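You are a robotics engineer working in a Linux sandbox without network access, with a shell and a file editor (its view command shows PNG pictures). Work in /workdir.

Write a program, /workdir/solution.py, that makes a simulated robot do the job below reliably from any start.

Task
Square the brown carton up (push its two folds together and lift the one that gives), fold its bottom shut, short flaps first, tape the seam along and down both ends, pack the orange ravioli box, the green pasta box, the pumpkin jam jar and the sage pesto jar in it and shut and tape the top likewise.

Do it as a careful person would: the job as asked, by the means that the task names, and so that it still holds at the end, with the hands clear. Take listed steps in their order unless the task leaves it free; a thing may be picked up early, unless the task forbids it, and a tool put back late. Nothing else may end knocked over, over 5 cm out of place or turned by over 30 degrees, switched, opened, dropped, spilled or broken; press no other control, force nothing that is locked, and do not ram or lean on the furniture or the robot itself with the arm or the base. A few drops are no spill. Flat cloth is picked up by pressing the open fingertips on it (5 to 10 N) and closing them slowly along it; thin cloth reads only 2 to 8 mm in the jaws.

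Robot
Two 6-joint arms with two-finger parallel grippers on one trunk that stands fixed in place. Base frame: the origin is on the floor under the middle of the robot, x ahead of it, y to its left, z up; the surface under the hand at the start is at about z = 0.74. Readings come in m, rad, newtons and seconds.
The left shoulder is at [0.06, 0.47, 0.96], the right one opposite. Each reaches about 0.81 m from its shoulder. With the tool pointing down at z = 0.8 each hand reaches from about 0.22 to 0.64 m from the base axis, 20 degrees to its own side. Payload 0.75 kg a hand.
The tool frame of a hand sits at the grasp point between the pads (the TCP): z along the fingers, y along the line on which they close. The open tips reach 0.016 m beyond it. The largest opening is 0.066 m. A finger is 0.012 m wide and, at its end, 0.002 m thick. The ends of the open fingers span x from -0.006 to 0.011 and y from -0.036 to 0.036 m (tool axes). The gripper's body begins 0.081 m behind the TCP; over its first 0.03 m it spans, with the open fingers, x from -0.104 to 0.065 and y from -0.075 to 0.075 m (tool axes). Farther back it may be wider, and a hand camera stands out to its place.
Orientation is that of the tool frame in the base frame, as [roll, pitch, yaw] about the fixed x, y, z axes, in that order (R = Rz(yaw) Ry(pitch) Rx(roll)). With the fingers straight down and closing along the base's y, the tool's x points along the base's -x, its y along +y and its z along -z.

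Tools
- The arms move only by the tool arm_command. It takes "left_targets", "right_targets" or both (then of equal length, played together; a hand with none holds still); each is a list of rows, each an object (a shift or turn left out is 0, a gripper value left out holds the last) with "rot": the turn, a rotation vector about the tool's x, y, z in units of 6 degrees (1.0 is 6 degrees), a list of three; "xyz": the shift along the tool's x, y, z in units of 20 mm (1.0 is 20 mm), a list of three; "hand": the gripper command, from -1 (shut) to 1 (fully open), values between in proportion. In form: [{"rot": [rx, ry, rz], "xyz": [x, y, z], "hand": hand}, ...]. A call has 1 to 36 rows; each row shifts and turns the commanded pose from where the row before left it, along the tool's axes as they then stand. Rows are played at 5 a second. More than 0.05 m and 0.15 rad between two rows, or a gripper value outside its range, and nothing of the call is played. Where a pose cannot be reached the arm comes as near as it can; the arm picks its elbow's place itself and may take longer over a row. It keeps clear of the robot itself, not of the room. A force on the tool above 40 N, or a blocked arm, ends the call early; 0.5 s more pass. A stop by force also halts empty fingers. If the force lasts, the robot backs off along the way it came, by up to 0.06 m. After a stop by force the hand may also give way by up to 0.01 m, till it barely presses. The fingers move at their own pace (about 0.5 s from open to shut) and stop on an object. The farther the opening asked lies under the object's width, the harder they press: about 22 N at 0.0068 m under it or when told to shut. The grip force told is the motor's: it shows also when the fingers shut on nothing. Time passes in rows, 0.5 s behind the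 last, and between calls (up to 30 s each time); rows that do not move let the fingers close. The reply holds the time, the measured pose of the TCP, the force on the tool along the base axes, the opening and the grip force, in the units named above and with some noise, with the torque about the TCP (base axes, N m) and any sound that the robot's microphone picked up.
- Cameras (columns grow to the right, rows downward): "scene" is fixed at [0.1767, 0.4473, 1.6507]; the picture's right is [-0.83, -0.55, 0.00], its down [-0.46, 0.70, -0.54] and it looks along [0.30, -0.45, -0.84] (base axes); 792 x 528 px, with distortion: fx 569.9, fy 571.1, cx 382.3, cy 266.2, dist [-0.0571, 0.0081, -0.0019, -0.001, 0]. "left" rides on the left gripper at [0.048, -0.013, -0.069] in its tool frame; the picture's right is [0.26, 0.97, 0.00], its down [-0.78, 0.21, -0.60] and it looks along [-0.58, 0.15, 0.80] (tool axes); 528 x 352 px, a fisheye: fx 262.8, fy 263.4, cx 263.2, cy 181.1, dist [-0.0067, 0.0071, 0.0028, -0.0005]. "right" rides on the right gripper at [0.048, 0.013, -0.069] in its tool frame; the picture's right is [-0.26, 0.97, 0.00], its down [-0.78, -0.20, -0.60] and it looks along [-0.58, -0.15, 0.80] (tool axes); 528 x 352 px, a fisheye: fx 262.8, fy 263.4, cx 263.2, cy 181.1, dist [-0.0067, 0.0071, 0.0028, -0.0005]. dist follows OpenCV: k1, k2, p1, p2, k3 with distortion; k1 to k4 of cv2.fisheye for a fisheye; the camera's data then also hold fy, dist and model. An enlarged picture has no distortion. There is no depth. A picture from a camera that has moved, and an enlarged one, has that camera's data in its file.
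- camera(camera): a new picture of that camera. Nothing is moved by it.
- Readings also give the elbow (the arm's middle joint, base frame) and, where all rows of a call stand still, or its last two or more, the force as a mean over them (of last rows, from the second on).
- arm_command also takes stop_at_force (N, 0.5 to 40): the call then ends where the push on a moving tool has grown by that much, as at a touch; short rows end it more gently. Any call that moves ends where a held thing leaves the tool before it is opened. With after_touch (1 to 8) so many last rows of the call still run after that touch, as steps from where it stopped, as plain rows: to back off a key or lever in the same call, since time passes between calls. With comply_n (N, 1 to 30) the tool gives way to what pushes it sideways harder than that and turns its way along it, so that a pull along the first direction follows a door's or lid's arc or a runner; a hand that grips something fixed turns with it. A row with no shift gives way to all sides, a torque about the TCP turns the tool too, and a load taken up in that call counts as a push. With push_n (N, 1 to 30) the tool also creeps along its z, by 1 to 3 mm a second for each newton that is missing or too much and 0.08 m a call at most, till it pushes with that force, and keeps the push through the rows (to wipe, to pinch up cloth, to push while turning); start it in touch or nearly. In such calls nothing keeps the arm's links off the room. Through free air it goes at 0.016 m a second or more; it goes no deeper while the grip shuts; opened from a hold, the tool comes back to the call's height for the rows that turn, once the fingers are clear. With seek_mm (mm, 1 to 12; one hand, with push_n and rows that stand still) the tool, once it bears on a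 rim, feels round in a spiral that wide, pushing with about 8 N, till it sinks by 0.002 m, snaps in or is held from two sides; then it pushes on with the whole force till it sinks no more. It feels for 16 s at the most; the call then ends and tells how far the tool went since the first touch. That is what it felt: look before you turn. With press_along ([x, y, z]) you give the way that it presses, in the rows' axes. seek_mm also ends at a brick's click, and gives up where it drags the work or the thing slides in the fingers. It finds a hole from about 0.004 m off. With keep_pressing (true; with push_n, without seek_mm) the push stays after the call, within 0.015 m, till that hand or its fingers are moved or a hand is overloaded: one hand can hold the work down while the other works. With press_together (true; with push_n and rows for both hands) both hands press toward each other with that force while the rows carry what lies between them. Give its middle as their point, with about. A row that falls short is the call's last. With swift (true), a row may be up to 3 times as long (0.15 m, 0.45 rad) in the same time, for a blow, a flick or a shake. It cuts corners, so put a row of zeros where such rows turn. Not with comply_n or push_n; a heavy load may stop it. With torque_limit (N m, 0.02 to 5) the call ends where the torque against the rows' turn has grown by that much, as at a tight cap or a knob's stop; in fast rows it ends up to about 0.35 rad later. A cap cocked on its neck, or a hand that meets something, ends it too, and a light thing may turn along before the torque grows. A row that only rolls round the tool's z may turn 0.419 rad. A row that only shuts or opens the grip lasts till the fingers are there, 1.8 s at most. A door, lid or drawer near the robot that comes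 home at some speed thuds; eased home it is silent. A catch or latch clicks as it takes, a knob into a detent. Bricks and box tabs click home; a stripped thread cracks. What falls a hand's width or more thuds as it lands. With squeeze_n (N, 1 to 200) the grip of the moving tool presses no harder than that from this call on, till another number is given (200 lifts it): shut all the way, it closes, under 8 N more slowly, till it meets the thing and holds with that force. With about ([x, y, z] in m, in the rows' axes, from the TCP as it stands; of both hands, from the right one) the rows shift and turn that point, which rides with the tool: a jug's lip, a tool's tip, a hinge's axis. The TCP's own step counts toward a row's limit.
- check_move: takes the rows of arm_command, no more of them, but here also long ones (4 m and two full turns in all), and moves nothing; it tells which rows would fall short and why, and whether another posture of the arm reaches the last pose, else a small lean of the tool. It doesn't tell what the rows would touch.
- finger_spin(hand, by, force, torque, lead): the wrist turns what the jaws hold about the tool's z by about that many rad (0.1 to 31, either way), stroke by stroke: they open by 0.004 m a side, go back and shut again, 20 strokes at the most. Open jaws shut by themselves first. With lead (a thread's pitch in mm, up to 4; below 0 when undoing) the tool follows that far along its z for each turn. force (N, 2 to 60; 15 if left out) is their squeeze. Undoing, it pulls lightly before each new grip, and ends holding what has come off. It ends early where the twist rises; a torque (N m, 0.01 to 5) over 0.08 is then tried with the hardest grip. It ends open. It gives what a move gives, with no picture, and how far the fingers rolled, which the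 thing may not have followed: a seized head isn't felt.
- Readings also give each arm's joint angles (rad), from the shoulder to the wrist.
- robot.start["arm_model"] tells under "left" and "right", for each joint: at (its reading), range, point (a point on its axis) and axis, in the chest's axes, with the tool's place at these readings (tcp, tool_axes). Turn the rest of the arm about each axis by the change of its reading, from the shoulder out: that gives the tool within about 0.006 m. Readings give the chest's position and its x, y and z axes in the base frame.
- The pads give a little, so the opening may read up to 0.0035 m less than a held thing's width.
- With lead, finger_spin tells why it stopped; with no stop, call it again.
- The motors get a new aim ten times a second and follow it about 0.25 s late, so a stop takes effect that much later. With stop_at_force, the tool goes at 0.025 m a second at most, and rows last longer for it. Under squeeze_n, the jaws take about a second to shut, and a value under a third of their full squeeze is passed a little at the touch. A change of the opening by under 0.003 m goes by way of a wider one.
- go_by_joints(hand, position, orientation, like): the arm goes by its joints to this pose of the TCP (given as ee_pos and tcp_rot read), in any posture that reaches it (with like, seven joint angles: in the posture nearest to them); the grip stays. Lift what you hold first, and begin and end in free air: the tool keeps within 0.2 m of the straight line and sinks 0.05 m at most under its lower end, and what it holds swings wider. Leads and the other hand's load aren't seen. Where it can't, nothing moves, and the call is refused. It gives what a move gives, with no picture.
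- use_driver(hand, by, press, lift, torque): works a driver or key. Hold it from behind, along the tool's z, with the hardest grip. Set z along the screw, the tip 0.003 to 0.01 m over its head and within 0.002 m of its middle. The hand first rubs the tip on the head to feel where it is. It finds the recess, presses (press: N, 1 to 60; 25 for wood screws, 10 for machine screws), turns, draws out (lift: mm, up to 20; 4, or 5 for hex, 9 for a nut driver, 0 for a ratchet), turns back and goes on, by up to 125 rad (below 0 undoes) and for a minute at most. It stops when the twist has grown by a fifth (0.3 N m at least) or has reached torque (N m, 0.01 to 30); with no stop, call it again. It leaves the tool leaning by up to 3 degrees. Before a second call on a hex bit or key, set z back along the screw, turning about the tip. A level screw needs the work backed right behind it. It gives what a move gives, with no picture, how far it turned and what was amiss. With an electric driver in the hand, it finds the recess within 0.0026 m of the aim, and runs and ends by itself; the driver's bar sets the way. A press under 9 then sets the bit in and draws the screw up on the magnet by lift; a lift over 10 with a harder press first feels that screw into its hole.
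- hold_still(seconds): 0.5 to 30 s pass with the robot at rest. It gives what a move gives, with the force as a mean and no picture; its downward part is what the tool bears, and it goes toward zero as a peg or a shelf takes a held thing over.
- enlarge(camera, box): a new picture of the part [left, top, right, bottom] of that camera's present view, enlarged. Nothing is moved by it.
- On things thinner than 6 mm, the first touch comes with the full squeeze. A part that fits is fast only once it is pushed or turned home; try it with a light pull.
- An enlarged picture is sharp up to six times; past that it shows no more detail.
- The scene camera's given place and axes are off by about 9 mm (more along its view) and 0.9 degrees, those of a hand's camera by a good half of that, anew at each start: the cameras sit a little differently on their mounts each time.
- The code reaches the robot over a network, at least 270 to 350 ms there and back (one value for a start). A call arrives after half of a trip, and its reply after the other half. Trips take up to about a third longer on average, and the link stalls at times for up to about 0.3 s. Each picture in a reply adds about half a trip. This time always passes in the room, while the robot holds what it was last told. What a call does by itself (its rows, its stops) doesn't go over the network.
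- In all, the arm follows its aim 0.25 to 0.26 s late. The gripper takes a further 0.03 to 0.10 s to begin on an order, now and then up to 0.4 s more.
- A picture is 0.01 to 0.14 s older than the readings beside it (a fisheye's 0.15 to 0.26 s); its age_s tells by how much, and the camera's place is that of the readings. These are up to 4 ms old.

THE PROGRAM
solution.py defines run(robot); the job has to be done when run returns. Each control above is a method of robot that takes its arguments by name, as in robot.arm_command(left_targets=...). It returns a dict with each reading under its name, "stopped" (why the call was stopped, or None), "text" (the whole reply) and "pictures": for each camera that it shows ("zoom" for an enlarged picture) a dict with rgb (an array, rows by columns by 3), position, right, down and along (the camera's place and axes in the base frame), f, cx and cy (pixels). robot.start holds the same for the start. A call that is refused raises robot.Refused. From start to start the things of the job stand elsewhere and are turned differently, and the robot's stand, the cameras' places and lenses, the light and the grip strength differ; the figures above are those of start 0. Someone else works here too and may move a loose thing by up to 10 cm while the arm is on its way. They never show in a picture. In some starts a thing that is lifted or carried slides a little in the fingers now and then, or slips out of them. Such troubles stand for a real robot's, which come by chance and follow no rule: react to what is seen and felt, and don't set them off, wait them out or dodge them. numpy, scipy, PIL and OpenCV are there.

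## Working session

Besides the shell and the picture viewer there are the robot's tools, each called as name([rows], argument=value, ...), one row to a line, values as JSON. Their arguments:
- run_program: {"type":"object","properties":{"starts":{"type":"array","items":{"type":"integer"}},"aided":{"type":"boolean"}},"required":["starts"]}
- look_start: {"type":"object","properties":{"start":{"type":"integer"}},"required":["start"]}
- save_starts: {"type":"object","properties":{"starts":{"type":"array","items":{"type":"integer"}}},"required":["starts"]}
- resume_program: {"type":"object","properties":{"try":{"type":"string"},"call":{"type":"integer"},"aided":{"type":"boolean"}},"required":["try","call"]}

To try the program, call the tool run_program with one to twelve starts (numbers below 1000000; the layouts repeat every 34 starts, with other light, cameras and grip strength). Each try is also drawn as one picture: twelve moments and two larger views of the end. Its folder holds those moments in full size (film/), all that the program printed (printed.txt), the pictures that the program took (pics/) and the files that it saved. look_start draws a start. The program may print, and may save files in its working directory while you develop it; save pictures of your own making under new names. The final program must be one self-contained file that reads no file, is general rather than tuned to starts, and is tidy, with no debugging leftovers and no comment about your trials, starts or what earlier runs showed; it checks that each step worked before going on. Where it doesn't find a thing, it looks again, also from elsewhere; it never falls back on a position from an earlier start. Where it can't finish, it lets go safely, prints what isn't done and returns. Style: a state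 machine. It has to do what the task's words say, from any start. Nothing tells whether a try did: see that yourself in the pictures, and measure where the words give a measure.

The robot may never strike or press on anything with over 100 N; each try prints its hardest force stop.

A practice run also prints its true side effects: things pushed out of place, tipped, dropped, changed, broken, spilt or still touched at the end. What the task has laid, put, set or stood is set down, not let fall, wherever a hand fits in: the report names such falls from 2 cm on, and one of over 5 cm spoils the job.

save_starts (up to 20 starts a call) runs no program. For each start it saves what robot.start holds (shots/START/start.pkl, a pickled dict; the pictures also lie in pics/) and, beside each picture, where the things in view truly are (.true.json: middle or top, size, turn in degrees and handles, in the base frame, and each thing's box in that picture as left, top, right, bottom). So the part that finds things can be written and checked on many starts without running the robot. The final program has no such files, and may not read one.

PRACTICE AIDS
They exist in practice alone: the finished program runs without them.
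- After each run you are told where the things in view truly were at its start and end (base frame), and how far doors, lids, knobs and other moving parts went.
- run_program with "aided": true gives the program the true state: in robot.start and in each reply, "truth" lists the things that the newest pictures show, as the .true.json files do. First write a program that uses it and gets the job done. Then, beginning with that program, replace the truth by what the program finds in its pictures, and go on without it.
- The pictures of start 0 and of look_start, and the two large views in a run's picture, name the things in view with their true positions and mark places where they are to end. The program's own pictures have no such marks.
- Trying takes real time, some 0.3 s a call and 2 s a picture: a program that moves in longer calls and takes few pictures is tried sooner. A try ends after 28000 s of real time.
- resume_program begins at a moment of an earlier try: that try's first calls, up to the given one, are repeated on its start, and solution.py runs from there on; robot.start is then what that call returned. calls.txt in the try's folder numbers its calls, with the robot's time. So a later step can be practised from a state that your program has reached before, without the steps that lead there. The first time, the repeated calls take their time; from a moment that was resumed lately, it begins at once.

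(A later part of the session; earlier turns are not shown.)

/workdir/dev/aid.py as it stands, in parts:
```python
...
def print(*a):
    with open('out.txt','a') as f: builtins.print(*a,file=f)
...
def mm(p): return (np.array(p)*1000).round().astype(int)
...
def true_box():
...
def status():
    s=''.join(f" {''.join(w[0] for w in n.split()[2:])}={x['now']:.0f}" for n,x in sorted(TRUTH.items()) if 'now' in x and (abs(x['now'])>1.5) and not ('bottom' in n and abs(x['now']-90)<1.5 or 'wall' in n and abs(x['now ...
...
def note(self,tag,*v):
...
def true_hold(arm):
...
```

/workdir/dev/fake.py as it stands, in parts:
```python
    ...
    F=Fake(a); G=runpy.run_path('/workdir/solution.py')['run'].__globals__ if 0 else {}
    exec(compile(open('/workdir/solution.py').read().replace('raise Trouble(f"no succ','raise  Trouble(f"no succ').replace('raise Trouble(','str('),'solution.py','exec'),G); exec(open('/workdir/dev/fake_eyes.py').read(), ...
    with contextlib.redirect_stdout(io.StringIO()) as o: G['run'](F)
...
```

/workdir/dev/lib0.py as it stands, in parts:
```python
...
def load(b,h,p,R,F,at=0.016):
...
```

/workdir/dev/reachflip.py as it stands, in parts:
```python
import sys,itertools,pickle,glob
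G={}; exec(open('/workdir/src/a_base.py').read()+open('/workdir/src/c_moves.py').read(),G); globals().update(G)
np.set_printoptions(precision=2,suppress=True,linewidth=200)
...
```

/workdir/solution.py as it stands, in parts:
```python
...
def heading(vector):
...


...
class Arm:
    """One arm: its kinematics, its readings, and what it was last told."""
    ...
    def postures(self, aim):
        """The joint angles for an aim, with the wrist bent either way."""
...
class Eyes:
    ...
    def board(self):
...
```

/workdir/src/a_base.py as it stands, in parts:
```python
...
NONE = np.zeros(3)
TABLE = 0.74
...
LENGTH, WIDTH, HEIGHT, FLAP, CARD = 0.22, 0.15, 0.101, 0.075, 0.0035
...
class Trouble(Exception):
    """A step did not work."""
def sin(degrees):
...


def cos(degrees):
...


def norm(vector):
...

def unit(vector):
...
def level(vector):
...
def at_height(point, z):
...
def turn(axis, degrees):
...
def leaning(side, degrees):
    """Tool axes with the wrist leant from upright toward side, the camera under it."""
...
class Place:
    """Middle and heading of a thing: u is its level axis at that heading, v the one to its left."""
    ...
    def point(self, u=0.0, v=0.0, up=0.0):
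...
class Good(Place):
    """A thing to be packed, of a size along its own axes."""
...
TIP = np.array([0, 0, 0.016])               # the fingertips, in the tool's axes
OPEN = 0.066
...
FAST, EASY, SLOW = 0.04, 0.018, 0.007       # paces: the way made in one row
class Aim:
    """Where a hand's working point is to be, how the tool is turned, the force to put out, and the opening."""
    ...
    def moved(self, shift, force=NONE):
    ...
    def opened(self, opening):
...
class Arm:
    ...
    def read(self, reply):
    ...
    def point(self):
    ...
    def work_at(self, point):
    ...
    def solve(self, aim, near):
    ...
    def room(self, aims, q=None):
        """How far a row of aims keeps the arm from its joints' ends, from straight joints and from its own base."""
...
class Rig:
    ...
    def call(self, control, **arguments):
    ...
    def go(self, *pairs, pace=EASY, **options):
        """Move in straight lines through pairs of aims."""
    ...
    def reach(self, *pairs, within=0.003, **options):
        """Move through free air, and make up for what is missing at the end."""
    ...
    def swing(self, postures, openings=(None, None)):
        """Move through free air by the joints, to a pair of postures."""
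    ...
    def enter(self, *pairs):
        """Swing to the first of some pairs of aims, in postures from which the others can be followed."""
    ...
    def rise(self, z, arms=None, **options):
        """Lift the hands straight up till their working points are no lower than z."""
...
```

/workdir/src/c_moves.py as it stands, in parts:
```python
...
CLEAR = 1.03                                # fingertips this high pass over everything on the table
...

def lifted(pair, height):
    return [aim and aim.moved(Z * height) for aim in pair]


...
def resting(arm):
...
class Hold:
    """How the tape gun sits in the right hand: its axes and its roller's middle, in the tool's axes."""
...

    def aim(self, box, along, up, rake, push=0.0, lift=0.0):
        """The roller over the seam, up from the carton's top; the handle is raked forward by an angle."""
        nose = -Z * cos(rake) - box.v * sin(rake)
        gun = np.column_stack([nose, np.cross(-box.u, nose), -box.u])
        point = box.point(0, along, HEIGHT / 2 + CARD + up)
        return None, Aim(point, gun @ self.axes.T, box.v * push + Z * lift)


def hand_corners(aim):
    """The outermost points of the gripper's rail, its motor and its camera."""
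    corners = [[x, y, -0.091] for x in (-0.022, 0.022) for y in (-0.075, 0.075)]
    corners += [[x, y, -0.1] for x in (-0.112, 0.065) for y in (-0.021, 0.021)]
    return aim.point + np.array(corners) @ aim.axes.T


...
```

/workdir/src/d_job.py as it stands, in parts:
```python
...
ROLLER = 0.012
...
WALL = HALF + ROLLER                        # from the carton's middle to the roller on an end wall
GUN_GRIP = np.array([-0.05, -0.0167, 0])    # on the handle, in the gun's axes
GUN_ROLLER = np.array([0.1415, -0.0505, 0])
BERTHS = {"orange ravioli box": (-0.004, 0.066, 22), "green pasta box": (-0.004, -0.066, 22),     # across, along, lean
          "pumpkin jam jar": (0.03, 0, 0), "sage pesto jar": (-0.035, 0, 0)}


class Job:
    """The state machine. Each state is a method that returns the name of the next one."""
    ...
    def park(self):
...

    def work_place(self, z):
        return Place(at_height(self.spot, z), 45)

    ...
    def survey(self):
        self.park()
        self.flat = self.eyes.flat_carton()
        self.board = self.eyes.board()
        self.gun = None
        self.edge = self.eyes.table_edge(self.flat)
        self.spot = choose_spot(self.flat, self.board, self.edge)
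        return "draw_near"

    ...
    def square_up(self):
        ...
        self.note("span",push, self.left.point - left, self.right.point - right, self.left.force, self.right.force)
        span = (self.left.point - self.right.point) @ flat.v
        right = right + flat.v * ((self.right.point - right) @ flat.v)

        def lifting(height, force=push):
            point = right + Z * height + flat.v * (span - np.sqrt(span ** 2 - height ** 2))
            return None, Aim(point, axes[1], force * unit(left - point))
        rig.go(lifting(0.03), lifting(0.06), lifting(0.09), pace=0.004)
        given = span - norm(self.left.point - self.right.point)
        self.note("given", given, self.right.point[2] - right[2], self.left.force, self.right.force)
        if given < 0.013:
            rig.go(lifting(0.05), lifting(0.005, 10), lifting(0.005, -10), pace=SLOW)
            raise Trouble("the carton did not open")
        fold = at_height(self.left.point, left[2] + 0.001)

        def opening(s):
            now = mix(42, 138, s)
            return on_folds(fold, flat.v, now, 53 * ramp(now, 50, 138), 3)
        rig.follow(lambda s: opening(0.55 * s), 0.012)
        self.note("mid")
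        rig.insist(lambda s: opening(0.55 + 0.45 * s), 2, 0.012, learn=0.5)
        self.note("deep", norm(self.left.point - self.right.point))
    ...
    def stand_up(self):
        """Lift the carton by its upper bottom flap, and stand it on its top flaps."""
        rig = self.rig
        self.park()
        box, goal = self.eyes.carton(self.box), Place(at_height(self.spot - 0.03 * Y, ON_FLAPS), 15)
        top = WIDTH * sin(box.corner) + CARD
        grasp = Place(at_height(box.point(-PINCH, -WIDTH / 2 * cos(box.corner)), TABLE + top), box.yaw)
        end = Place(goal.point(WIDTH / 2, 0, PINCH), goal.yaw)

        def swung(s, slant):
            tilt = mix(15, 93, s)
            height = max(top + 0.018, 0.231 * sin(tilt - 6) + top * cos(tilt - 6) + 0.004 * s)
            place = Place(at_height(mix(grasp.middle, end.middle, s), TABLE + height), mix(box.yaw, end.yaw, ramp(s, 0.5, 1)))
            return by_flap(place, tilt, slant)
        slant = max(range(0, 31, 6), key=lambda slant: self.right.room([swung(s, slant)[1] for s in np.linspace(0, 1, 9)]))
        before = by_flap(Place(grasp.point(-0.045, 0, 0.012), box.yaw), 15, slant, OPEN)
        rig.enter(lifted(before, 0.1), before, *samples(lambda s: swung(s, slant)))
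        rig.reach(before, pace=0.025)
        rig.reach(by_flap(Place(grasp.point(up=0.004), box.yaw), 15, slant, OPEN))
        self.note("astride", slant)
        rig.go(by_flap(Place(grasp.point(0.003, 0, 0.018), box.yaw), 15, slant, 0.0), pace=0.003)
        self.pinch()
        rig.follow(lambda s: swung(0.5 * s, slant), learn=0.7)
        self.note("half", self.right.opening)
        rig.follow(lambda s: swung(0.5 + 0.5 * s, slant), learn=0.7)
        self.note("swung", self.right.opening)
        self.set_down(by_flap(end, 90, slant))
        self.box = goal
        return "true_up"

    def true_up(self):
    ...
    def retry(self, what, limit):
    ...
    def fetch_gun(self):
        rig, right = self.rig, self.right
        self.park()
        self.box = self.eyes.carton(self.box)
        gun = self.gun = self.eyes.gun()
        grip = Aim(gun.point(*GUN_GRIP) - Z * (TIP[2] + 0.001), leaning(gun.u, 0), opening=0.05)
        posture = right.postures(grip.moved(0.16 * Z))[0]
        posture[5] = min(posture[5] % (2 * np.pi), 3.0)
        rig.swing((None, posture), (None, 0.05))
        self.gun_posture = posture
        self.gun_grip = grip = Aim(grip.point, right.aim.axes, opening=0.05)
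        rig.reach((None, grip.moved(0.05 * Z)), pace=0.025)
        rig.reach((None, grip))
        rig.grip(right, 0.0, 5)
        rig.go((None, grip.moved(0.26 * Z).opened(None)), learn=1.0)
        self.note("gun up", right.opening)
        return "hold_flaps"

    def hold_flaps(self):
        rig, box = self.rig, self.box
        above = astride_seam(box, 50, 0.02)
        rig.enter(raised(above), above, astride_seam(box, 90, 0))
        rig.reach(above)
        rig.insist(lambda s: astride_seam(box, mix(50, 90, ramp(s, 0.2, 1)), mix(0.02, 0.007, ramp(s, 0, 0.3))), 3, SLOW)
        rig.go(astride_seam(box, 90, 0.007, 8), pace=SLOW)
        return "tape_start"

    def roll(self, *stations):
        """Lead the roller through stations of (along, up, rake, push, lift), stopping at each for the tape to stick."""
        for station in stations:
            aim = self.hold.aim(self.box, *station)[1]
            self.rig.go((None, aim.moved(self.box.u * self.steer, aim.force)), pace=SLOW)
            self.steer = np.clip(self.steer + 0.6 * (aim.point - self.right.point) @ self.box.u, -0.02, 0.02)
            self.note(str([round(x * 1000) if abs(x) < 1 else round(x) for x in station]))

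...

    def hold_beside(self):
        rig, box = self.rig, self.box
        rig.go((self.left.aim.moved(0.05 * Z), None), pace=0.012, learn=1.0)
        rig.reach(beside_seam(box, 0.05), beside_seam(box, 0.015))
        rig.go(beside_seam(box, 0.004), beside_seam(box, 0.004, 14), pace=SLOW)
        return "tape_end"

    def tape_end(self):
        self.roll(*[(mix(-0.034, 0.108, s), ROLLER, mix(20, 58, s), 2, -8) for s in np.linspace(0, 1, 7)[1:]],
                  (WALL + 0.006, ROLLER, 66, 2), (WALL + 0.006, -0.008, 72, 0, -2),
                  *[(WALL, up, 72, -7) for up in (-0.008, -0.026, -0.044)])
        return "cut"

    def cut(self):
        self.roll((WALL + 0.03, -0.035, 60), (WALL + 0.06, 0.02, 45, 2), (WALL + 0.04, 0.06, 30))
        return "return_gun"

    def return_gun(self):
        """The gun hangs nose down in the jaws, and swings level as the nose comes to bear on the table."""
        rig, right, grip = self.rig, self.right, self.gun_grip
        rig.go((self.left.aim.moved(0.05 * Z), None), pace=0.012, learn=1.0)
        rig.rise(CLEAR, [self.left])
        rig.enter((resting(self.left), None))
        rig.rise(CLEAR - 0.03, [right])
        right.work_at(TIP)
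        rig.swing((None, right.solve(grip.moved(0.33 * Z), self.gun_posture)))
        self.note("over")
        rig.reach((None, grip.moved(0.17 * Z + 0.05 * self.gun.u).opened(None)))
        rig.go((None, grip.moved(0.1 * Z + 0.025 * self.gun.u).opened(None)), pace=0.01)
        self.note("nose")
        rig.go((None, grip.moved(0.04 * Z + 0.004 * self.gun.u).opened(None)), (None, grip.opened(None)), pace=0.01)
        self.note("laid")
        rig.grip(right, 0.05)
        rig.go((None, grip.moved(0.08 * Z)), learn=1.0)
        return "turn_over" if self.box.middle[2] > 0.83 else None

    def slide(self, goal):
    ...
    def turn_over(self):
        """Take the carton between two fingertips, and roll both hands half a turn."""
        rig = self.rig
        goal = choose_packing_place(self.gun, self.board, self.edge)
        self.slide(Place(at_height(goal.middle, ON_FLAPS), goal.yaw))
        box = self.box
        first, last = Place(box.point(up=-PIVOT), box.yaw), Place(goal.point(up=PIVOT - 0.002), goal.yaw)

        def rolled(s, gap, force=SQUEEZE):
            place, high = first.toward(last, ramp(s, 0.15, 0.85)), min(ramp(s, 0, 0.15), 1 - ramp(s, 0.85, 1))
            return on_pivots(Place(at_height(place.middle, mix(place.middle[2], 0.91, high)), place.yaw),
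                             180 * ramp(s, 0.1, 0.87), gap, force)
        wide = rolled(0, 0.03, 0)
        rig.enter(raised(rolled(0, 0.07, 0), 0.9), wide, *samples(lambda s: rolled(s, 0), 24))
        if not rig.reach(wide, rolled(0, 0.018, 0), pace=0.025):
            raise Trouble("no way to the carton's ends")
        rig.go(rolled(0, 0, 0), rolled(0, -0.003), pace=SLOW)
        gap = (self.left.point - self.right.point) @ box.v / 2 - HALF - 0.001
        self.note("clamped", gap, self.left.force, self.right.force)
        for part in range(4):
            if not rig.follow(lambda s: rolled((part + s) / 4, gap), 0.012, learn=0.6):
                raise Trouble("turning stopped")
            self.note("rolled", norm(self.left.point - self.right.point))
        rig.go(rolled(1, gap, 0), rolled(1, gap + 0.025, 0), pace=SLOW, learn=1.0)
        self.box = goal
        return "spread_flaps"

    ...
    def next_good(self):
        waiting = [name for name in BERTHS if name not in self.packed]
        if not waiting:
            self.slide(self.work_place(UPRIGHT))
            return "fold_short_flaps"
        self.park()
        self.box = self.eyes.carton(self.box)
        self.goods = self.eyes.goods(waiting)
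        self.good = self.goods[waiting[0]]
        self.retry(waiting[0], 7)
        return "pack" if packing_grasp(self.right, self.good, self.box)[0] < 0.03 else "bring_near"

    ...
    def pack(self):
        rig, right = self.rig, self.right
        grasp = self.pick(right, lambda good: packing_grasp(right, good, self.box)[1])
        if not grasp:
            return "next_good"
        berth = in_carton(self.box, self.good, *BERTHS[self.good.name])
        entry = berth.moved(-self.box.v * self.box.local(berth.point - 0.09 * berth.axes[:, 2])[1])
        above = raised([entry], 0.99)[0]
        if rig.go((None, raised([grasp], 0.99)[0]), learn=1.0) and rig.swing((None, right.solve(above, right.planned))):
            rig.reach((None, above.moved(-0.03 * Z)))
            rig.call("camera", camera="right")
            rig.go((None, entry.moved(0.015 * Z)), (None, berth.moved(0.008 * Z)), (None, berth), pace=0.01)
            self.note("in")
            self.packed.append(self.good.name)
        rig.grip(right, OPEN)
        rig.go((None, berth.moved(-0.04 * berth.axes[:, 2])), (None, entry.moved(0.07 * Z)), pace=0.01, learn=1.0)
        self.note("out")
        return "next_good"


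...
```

```bash
cd /workdir && python3 - <<'E'
import re
p='src/d_job.py'; s=open(p).read()
s=s.replace('''        self.park()
        self.flat = self.eyes.flat_carton()
        self.board = self.eyes.board()
        self.gun = None
        self.edge = self.eyes.table_edge(self.flat)
''','''        self.flat = self.eyes.flat_carton(Place([0.41, -0.2, TABLE], 0))
        self.board, self.gun = self.eyes.board_and_gun()
        self.home = None
        self.edge = self.eyes.table_edge(self.flat)
''')
s=s.replace('''            self.park()
            self.flat = self.eyes.flat_carton()
''','''            self.flat = self.eyes.flat_carton(goal)
''')
s=s.replace('''        given = span - norm(self.left.point - self.right.point)
        self.note("given", given, self.right.point[2] - right[2], self.left.force, self.right.force)
        if given < 0.013:
            rig.go(lifting(0.05), lifting(0.005, 10), lifting(0.005, -10), pace=SLOW)
            raise Trouble("the carton did not open")
''','''        for more in range(1, 5):
            given = span - norm(self.left.point - self.right.point)
            self.note("given", given, self.right.point[2] - right[2], self.left.force, self.right.force)
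            if given > 0.012 + 0.002 * more:
                break
            if more == 4 or not rig.go((Aim(left, axes[0], -(9 + 3 * more) * flat.v - 6 * Z),
                                        lifting(0.09 + 0.005 * more, push + 5 * more)[1]), pace=0.004):
                rig.go(lifting(0.05, 12), lifting(0.005, 10), lifting(0.005, -10), pace=SLOW)
                self.retry("opening the carton", 3)
                self.flat = self.eyes.flat_carton(flat)
                return "square_up"
''')
s=s.replace('''        self.park()
        box, goal = self.eyes.carton(self.box), Place''','''        box, goal = self.find_carton(), Place''')
s=s.replace('''        self.park()
        box = self.box = self.eyes.carton(self.box)
''','''        box = self.find_carton()
''')
s=s.replace('''        self.park()
        self.box = self.eyes.carton(self.box)
''','''        self.find_carton()
''')
s=s.replace('''        self.park()
        self.box = self.eyes.carton(goal)
''','''        self.box = goal
        self.find_carton()
''')
s=s.replace('''    def work_place(self, z):''','''    def find_carton(self):
        self.box = self.eyes.carton(self.box)
        return self.box

    def work_place(self, z):''')
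a=s.index('        gun = self.gun = self.eyes.gun()'); b=s.index('    def hold_flaps')
s=s[:a]+'''        rig.enter((resting(self.left), None))
        gun = self.eyes.gun(self.gun)
        grip = on_gun(right, gun)
        rig.swing((None, right.solve(grip.moved(0.16 * Z), ROLLED_OVER)), (None, grip.opening))
        rig.reach((None, grip.moved(0.07 * Z)), pace=0.025)
        self.eyes.snap("right")
        rig.reach((None, grip))
        rig.grip(right, 0.0, 5)
        rig.go((None, grip.moved(0.26 * Z).opened(None)), learn=1.0)
        self.eyes.snap("right")
        self.note("gun up", right.opening)
        return "hold_flaps"

'''+s[b:]
a=s.index('    def roll(self'); b=s.index('    def hold_beside')
s=s[:a]+'''    def at_seam(self, *station):
        """The right hand's aim for a station of the roller, with what touches have taught about the surfaces."""
        return self.hold.aim(self.box, *station).moved(self.bias)

    def dab(self, station, normal, stand_off=0.014):
        """Press the roller on the carton, a little more at a time, till tape is heard to come off the roll."""
        rig, aim = self.rig, self.at_seam(*station)
        rig.sounds = ""
        rig.reach((None, aim.moved(normal * stand_off)))
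        steps = [aim.moved(normal * off) for off in np.arange(stand_off - 0.004, 0, -0.004)]
        steps += [aim.moved(NONE, -normal * force) for force in np.arange(0, 12.1 if normal[2] else 7.6, 1.5)]
        for step in steps:
            if "rip" in rig.sounds:
                break
            rig.go((None, step), pace=SLOW)
        stuck = "rip" in rig.sounds
        self.note(str([round(x * 1000) if abs(x) < 1 else round(x) for x in station]) + f" {stuck} {'snap' in rig.sounds}",
                  (step.point - aim.point) @ normal, -step.force @ normal * 10, (self.right.point - aim.point) @ self.box.axes)
        rig.go((None, aim.moved(normal * stand_off)), pace=0.01)
        return stuck

    def tape_start(self):
        rig, box = self.rig, self.box
        self.hold, self.bias = self.eyes.gun_in_hand(), NONE
        self.right.work_at(self.hold.roller)
        rig.enter((None, self.at_seam(-WALL - 0.04, 0.06, 0)), (None, self.at_seam(-WALL, -0.05, -20)),
                  *[(None, self.at_seam(*station)) for station in ((0, 0, 20), (WALL, 0, 70))])
        rig.reach((None, self.at_seam(-0.08, 0.045, 10)))
        self.eyes.snap("left")
        self.hold = self.eyes.gun_in_hand()
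        self.right.work_at(self.hold.roller)
        rig.go((None, self.at_seam(-WALL - 0.03, 0.035, -10)))
        self.eyes.snap("left")
        self.dab((-WALL, -0.048, -20), -box.v, 0.022)
        self.dab((-WALL, -0.022, -20), -box.v)
        rig.go((None, self.at_seam(-WALL - 0.012, 0.03, 0)), (None, self.at_seam(-0.1, 0.03, 15)))
        self.eyes.snap("left")
        for along in (-0.094, -0.058, -0.022):
            self.dab((along, ROLLER, 18), Z)
        self.eyes.snap("left")
        return "hold_beside"

'''+s[b:]
a=s.index('    def tape_end(self'); b=s.index('    def return_gun')
s=s[:a]+'''    def tape_end(self):
        rig = self.rig
        for along, rake in ((0.018, 28), (0.058, 38), (0.096, 48)):
            self.dab((along, ROLLER, rake), Z)
        self.eyes.snap("left")
        rig.go((None, self.at_seam(WALL + 0.03, 0.03, 66)))
        self.dab((WALL, -0.014, 70), self.box.v, 0.03)
        self.dab((WALL, -0.044, 70), self.box.v, 0.03)
        return "cut"

    def cut(self):
        self.rig.go(*[(None, self.at_seam(*station)) for station in (
            (WALL + 0.04, -0.03, 58), (WALL + 0.07, 0.03, 45), (WALL + 0.07, 0.08, 30), (WALL + 0.05, 0.12, 20))])
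        self.note("cut")
        return "return_gun"

'''+s[b:]
s=s.replace('''        rig, right, grip = self.rig, self.right, self.gun_grip
''','''        rig, right, grip = self.rig, self.right, on_gun(self.right, self.gun)
''').replace('self.gun_posture','ROLLED_OVER')
s=s.replace('''        return "turn_over" if self.box.middle[2] > 0.83 else None
''','''        self.eyes.gun(self.gun)
        self.find_carton()
        return "turn_over" if self.box.middle[2] > 0.83 else None
''')
s=s.replace('''        wide = rolled(0, 0.03, 0)
''','''        wide = rolled(0, 0.03, 0)
        self.park()
''')
s=s.replace('''            rig.call("camera", camera="right")\n''','''            self.eyes.snap("right")\n''')
s=s.replace('self.goods = self.eyes.goods(waiting)','self.goods = self.eyes.goods(waiting, self.board)')
s=s.replace('''GUN_GRIP = np.array([-0.05, -0.0167, 0])    # on the handle, in the gun's axes
''','').replace("        self.home = None\n","")
open(p,'w').write(s)
p='src/c_moves.py'; s=open(p).read()
a=s.index('    def aim(self, box, along'); b=s.index('def hand_corners')
s=s[:a]+'''    def aim(self, box, along, up, rake):
        """The roller over the seam, up from the carton's top; the handle is raked forward by an angle."""
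        nose = -Z * cos(rake) - box.v * sin(rake)
        gun = turn(box.v, -2) @ np.column_stack([nose, np.cross(-box.u, nose), -box.u])
        return Aim(box.point(0, along, HEIGHT / 2 + CARD + up), gun @ self.axes.T)


def on_gun(arm, gun):
    """The jaws from above across the tape gun's handle, rolled over so that the camera is on the side of its nose."""
    aim = Aim(gun.point(*GUN_GRIP) - Z * (TIP[2] + 0.001), leaning(gun.u, 0), opening=0.05)
    beyond = max(0, arm.solve(aim, ROLLED_OVER)[5] - 3.0)
    return Aim(aim.point, turn(Z, np.degrees(beyond) * arm.side) @ aim.axes, opening=0.05)


'''+s[b:]
s=s.replace('''

def lifted(pair''','''GUN_GRIP = np.array([-0.05, -0.0167, 0])    # on the handle, in the gun's axes
ROLLED_OVER = np.array([0, 0, 1.3, 0, 1.4, 2.8])


def lifted(pair''',1)
open(p,'w').write(s)
E
cat > src/b_look.py <<'E'


# ---------------------------------------------------------------------------------------- eyes

def viewing(arm, target, distance):
    """The hand's camera on a target, which then shows in the part of the picture that the fingers leave free."""
    side = unit(level(arm.shoulder - target))

    def aim(lean):
        axes = leaning(side, lean)
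        camera = target - distance * axes @ [-0.262, 0.065 * arm.side, 0.962]
        return Aim(camera + axes @ (arm.work - [0.048, -0.013 * arm.side, -0.069]), axes, opening=OPEN)
    return aim(max(range(-10, 41, 2), key=lambda lean: min(arm.room([aim(lean)]), 0.3) - 0.001 * abs(lean - 20)))
E
cat > dev/truth_eyes.py <<'E'


class Eyes:
    def __init__(self, rig): self.rig=rig
    def snap(self,c='scene'): self.rig.call('camera',camera=c)
    def look(self,*targets,distance=0.42,scene=True):
        rig=self.rig; rig.rise(CLEAR)
        rig.enter([None if t is None else viewing(a,np.array(t),distance) for a,t in zip(rig.arms,targets)])
        T={}
        for c in [a.name for a,t in zip(rig.arms,targets) if t is not None]+['scene']*scene: self.snap(c); T.update(TRUTH)
        TRUTH.update(T)
    def flat_carton(self,guess):
        self.look(guess.middle,guess.middle,distance=0.52); t=SEEN['brown carton']; p=Place(at_height(t['centre'],TABLE),t['yaw']+90); return Place(p.point(0,-0.075),p.yaw)
    def board_and_gun(self):
        self.look([0.43,0.2,0.76],[0.42,-0.52,0.77],distance=0.45,scene=False)
        t=SEEN['gift board']; g=SEEN['red tape gun']; return Place(at_height(t['centre'],TABLE),t['yaw']),Place(g['centre'],g['yaw'])
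    def table_edge(self,flat): return min(0.31,flat.middle[0]-0.15)
    def carton(self,guess):
        self.look(*[guess.middle+0.02*Z]*2); b=true_box()
        if b is None: print('carton unseen'); guess.corner=corner(); return guess
        print('   carton',mm(b.middle),round(b.yaw),'off',mm(b.middle-guess.middle),round(b.yaw-guess.yaw),status().split('|')[0])
        if abs(b.middle[2]-guess.middle[2])>0.015: raise Trouble('carton height')
        b=Place(at_height(b.middle,guess.middle[2]),b.yaw); b.corner=corner(); return b
    def goods(self,names,board):
        self.look(board.point(0,-0.04,0.03),None,distance=0.42,scene=False); self.rig.enter((resting(self.rig.left),None))
        return {n:Good(n,SEEN[n]['centre'],SEEN[n]['yaw']) for n in names}
    def good(self,g,arm):
        self.snap(arm.name); n=Good(g.name,SEEN[g.name]['centre'],SEEN[g.name]['yaw'])
        if norm(n.middle-g.middle)>0.005: print('MOVED',mm(n.middle-g.middle))
        return n
    def gun(self,guess):
        self.look(None,guess.middle,distance=0.36,scene=False); t=SEEN['red tape gun']; print('   gun',mm(t['centre']-guess.middle),round(t['yaw']-guess.yaw),t['tilt']); return Place(t['centre'],t['yaw'])
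    def gun_in_hand(self):
        for c in('right','scene','left'):
            self.snap(c)
            if 'red tape gun' in TRUTH: h=true_hold(self.rig.right); print('   hold',mm(h.roller)); return h
        print('gun unseen'); return Hold(turn(Z,180)@turn(Y,47)@np.diag([-1.,1,-1]),[0.137,0.044,0.135])


def corner():
    for T in(TRUTH,SEEN):
        for k in('left','right'):
            if f'brown carton {k} wall' in T: return T[f'brown carton {k} wall']['now']
    return 85
E
sed -i "s#\['src/a_base.py',eyes,#['src/a_base.py','src/b_look.py',eyes,#" mk
cat > dev/fake_eyes.py <<'E'
Job.note=lambda *a:None
import sys
def _flat(self,guess):
    self.look(guess.middle,guess.middle,distance=0.52)
    if sys._getframe(1).f_code.co_name!='survey': return guess
    t=FAKE.T.get('brown carton',{'centre':[.45,-.13,0],'yaw':-90}); p=Place(at_height(t['centre'],TABLE),t['yaw']+90); return Place(p.point(0,-0.075),p.yaw)
def _bg(self):
    self.look([0.43,0.2,0.76],[0.42,-0.52,0.77],distance=0.45)
    t=FAKE.T.get('gift board',{'centre':[.5,.22,0],'yaw':0}); g=FAKE.T.get('red tape gun',{'centre':[0.45,-0.48,0.769],'yaw':12}); return Place(at_height(t['centre'],TABLE),t['yaw']),Place(g['centre'],g['yaw'])
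def _carton(self,g,*a,**k):
    self.look(*[g.middle+0.02*Z]*2); n=sys._getframe(2).f_code.co_name; g.corner=85
    if n=='true_up': g.corner=90 if hasattr(self,'k') else 80; self.k=1
    return g
Eyes.flat_carton=_flat; Eyes.board_and_gun=_bg; Eyes.carton=_carton
Eyes.gun=lambda self,g:(self.look(None,g.middle,distance=0.36),g)[1]
Eyes.gun_in_hand=lambda self,*a:Hold(turn(Z,180)@turn(Y,47)@np.diag([-1.,1,-1]),[0.137,0.044,0.135])
Eyes.table_edge=lambda self,flat:min(0.31,flat.middle[0]-0.15)
def _goods(self,names,board):
    self.look(board.point(0,-0.04,0.03),None,distance=0.42,scene=False); self.rig.enter((resting(self.rig.left),None))
    G={n:Good(n,FAKE.T[n]['centre'],FAKE.T[n]['yaw']) for n in names}
    G.update({n:g for n,g in RELAID.items() if n in names}); return G
RELAID={}; _cr=choose_relay
def choose_relay(*a):
    g,r=_cr(*a); RELAID[g.name]=g; return g,r
Eyes.goods=_goods; Eyes.good=lambda self,g,arm:g
E
sed -i 's/if given > 0.012 + 0.002 \* more:/if given > 0.012 + 0.002 * more:/' src/d_job.py
sed -i "s/\.replace('raise Trouble(','str(')/.replace('raise Trouble(','str(').replace('if given > ','if 1 or given > ')/" dev/fake.py
./mk -t && timeout 100 python3 dev/fake.py 30 24 14
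```

```text
FAKE 30 left flip 279 [ 0.84  0.5   1.86 -1.07 -0.63  2.3 ]
FAKE 30 left flip 289 [ 1.16  0.33  1.13 -0.02  1.19  0.03]
FAKE 30 done 1441 s 675 calls == return_gun done [804] 1441s  lw=2 | [ 413 -166  746] -34 
FAKE 24 left flip 283 [ 0.84  0.5   1.86 -1.07 -0.63  2.3 ]
FAKE 24 left flip 293 [ 1.16  0.33  1.13 -0.02  1.19  0.03]
FAKE 24 done 1454 s 680 calls == return_gun done [809] 1454s  lw=2 | [ 491 -199  746] 30 t
FAKE 14 left flip 272 [ 0.84  0.5   1.86 -1.07 -0.63  2.3 ]
FAKE 14 left flip 282 [ 1.16  0.33  1.13 -0.02  1.19  0.03]
FAKE 14 done 1427 s 668 calls == return_gun done [794] 1427s  lw=2 | [ 393 -101  746] 18 t
```

```bash
cd /workdir && cat > tmp/t.py <<'E'
exec(open('solution.py').read())
L,R=Arm('left'),Arm('right')
for a,t,d in [(L,[.41,-.2,.74],.52),(R,[.41,-.2,.74],.52),(L,[.49,-.34,.74],.52),(R,[.3,-.34,.74],.52),(L,[.43,.2,.76],.45),(R,[.42,-.52,.77],.45),(R,[.36,-.45,.77],.36),(L,[.38,-.13,.885],.42),(R,[.38,-.13,.885],.42),(L,[.385,-.215,.81],.42),(R,[.385,-.215,.81],.42),(R,[.33,-.3,.84],.42),(L,[.48,-.2,.84],.42)]:
    v=viewing(a,np.array(t),d); print(a.name,t,mm(v.point),'lean',round(np.degrees(np.arccos(-v.axes[2,2]))),'room',round(a.room([v]),2),a.postures(v)[0].round(2))
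for g in ([.45,-.48,12],[.45,-.58,-20],[.38,-.45,25],[.5,-.6,30]):
    a=on_gun(R,Place([g[0],g[1],.769],g[2])); print(g,R.solve(a,ROLLED_OVER).round(2),heading(a.axes[:,0]))
import json,glob
G=[t for s in range(34) for f in glob.glob(f'shots/{s}/pics/*.true.json') for t in json.load(open(f))['things'] if t['name']=='red tape gun']
A=np.array([[*t['centre'][:2],t['yaw']] for t in G]); print(A.min(0),A.max(0),len(A))
print(sorted({round(heading(on_gun(R,Place([*g[:2],.769],g[2])).axes[:,0])-g[2]) for g in A}))
E
sed -i 's/^exec(open.*/exec(open("solution.py").read().replace("def print(","def print_("))/' tmp/t.py; python3 tmp/t.py
```

```text
left [0.41, -0.2, 0.74] [ 276   12 1083] lean 24 room 0.37 [ 1.14  0.21  1.23 -0.02  1.29  0.05]
right [0.41, -0.2, 0.74] [ 261 -289 1128] lean 12 room 0.32 [ 0.75 -0.41  1.71 -0.02  1.63  0.09]
left [0.49, -0.34, 0.74] [ 324  -71 1024] lean 36 room 0.35 [ 1.13  0.41  1.2  -0.03  0.9   0.06]
right [0.3, -0.34, 0.74] [ 213 -364 1155] lean 0 room 0.2 [ 0.61 -0.5   1.66  0.    1.98  0.11]
left [0.43, 0.2, 0.76] [ 289  283 1075] lean 16 room 0.35 [ 0.7  -0.4   1.9  -0.02  1.37  0.07]
right [0.42, -0.52, 0.77] [ 317 -489 1109] lean 6 room 0.35 [-0.07 -0.39  1.75 -0.01  1.68  0.07]
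right [0.36, -0.45, 0.77] [ 295 -444 1027] lean 4 room 0.3 [ 0.11 -0.46  2.07 -0.    1.46  0.05]
left [0.38, -0.13, 0.885] [ 275   36 1145] lean 26 room 0.31 [ 1.12  0.15  1.11 -0.02  1.42  0.04]
right [0.38, -0.13, 0.885] [ 255 -242 1164] lean 20 room 0.32 [ 0.88 -0.38  1.59 -0.02  1.58  0.06]
left [0.385, -0.215, 0.81] [ 284  -36 1063] lean 28 room 0.32 [ 1.16  0.33  1.15 -0.02  1.18  0.03]
right [0.385, -0.215, 0.81] [ 268 -289 1105] lean 14 room 0.31 [ 0.73 -0.43  1.81 -0.02  1.52  0.06]
right [0.33, -0.3, 0.84] [ 251 -333 1154] lean 4 room 0.3 [ 0.63 -0.39  1.59 -0.    1.87  0.06]
left [0.48, -0.2, 0.84] [ 350  -20 1078] lean 32 room 0.3 [ 1.04  0.34  1.1  -0.02  1.14  0.03]
[0.45, -0.48, 12] [-0.11  0.4   2.12  0.    0.62  2.83] 12.0
[0.45, -0.58, -20] [-0.31  0.42  2.09  0.    0.63  3.36] -30.267167254689756
[0.38, -0.45, 25] [-0.06  0.28  2.37  0.    0.49  2.65] 25.000000000000004
[0.5, -0.6, 30] [-0.4   0.6   1.72  0.    0.82  2.22] 29.999999999999996
[ 0.424 -0.495 12.   ] [ 0.424 -0.495 12.   ] 3
[0]
```

```bash
cd /workdir && sed -i 's/np.degrees(beyond) \* arm.side)/np.degrees(beyond))/' src/c_moves.py && ./mk -t && cat >> tmp/t.py <<'E'
import collections
print(collections.Counter(t['name'] for s in range(34) for f in glob.glob(f'shots/{s}/pics/*.true.json') for t in json.load(open(f))['things']))
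E
python3 tmp/t.py | tail -7
```

```text
[0.45, -0.48, 12] [-0.11  0.4   2.12  0.    0.62  2.83] 12.0
[0.45, -0.58, -20] [-0.31  0.42  2.09  0.    0.63  3.  ] -9.732832745310244
[0.38, -0.45, 25] [-0.06  0.28  2.37  0.    0.49  2.65] 25.000000000000004
[0.5, -0.6, 30] [-0.4   0.6   1.72  0.    0.82  2.22] 29.999999999999996
[ 0.424 -0.495 12.   ] [ 0.424 -0.495 12.   ] 3
[0]
Counter({'orange ravioli box': 102, 'brown carton inside': 102, 'green pasta box': 102, 'pumpkin jam jar': 102, 'sage pesto jar': 102, 'brown carton left bottom flap': 102, 'brown carton front bottom flap': 102, 'brown carton back bottom flap': 102, 'brown carton left wall': 102, 'brown carton back wall': 102, 'brown carton front top flap': 102, 'brown carton left top flap': 99, 'gift board': 96, 'brown carton': 90, 'brown carton back top flap': 66, 'brown carton right bottom flap': 63, 'brown carton right wall': 57, 'carton leaflet': 9, 'brown carton right top flap': 3, 'red tape gun': 3})
```

```bash
cd /workdir && ./mk -t
```

```text
(no output)
```

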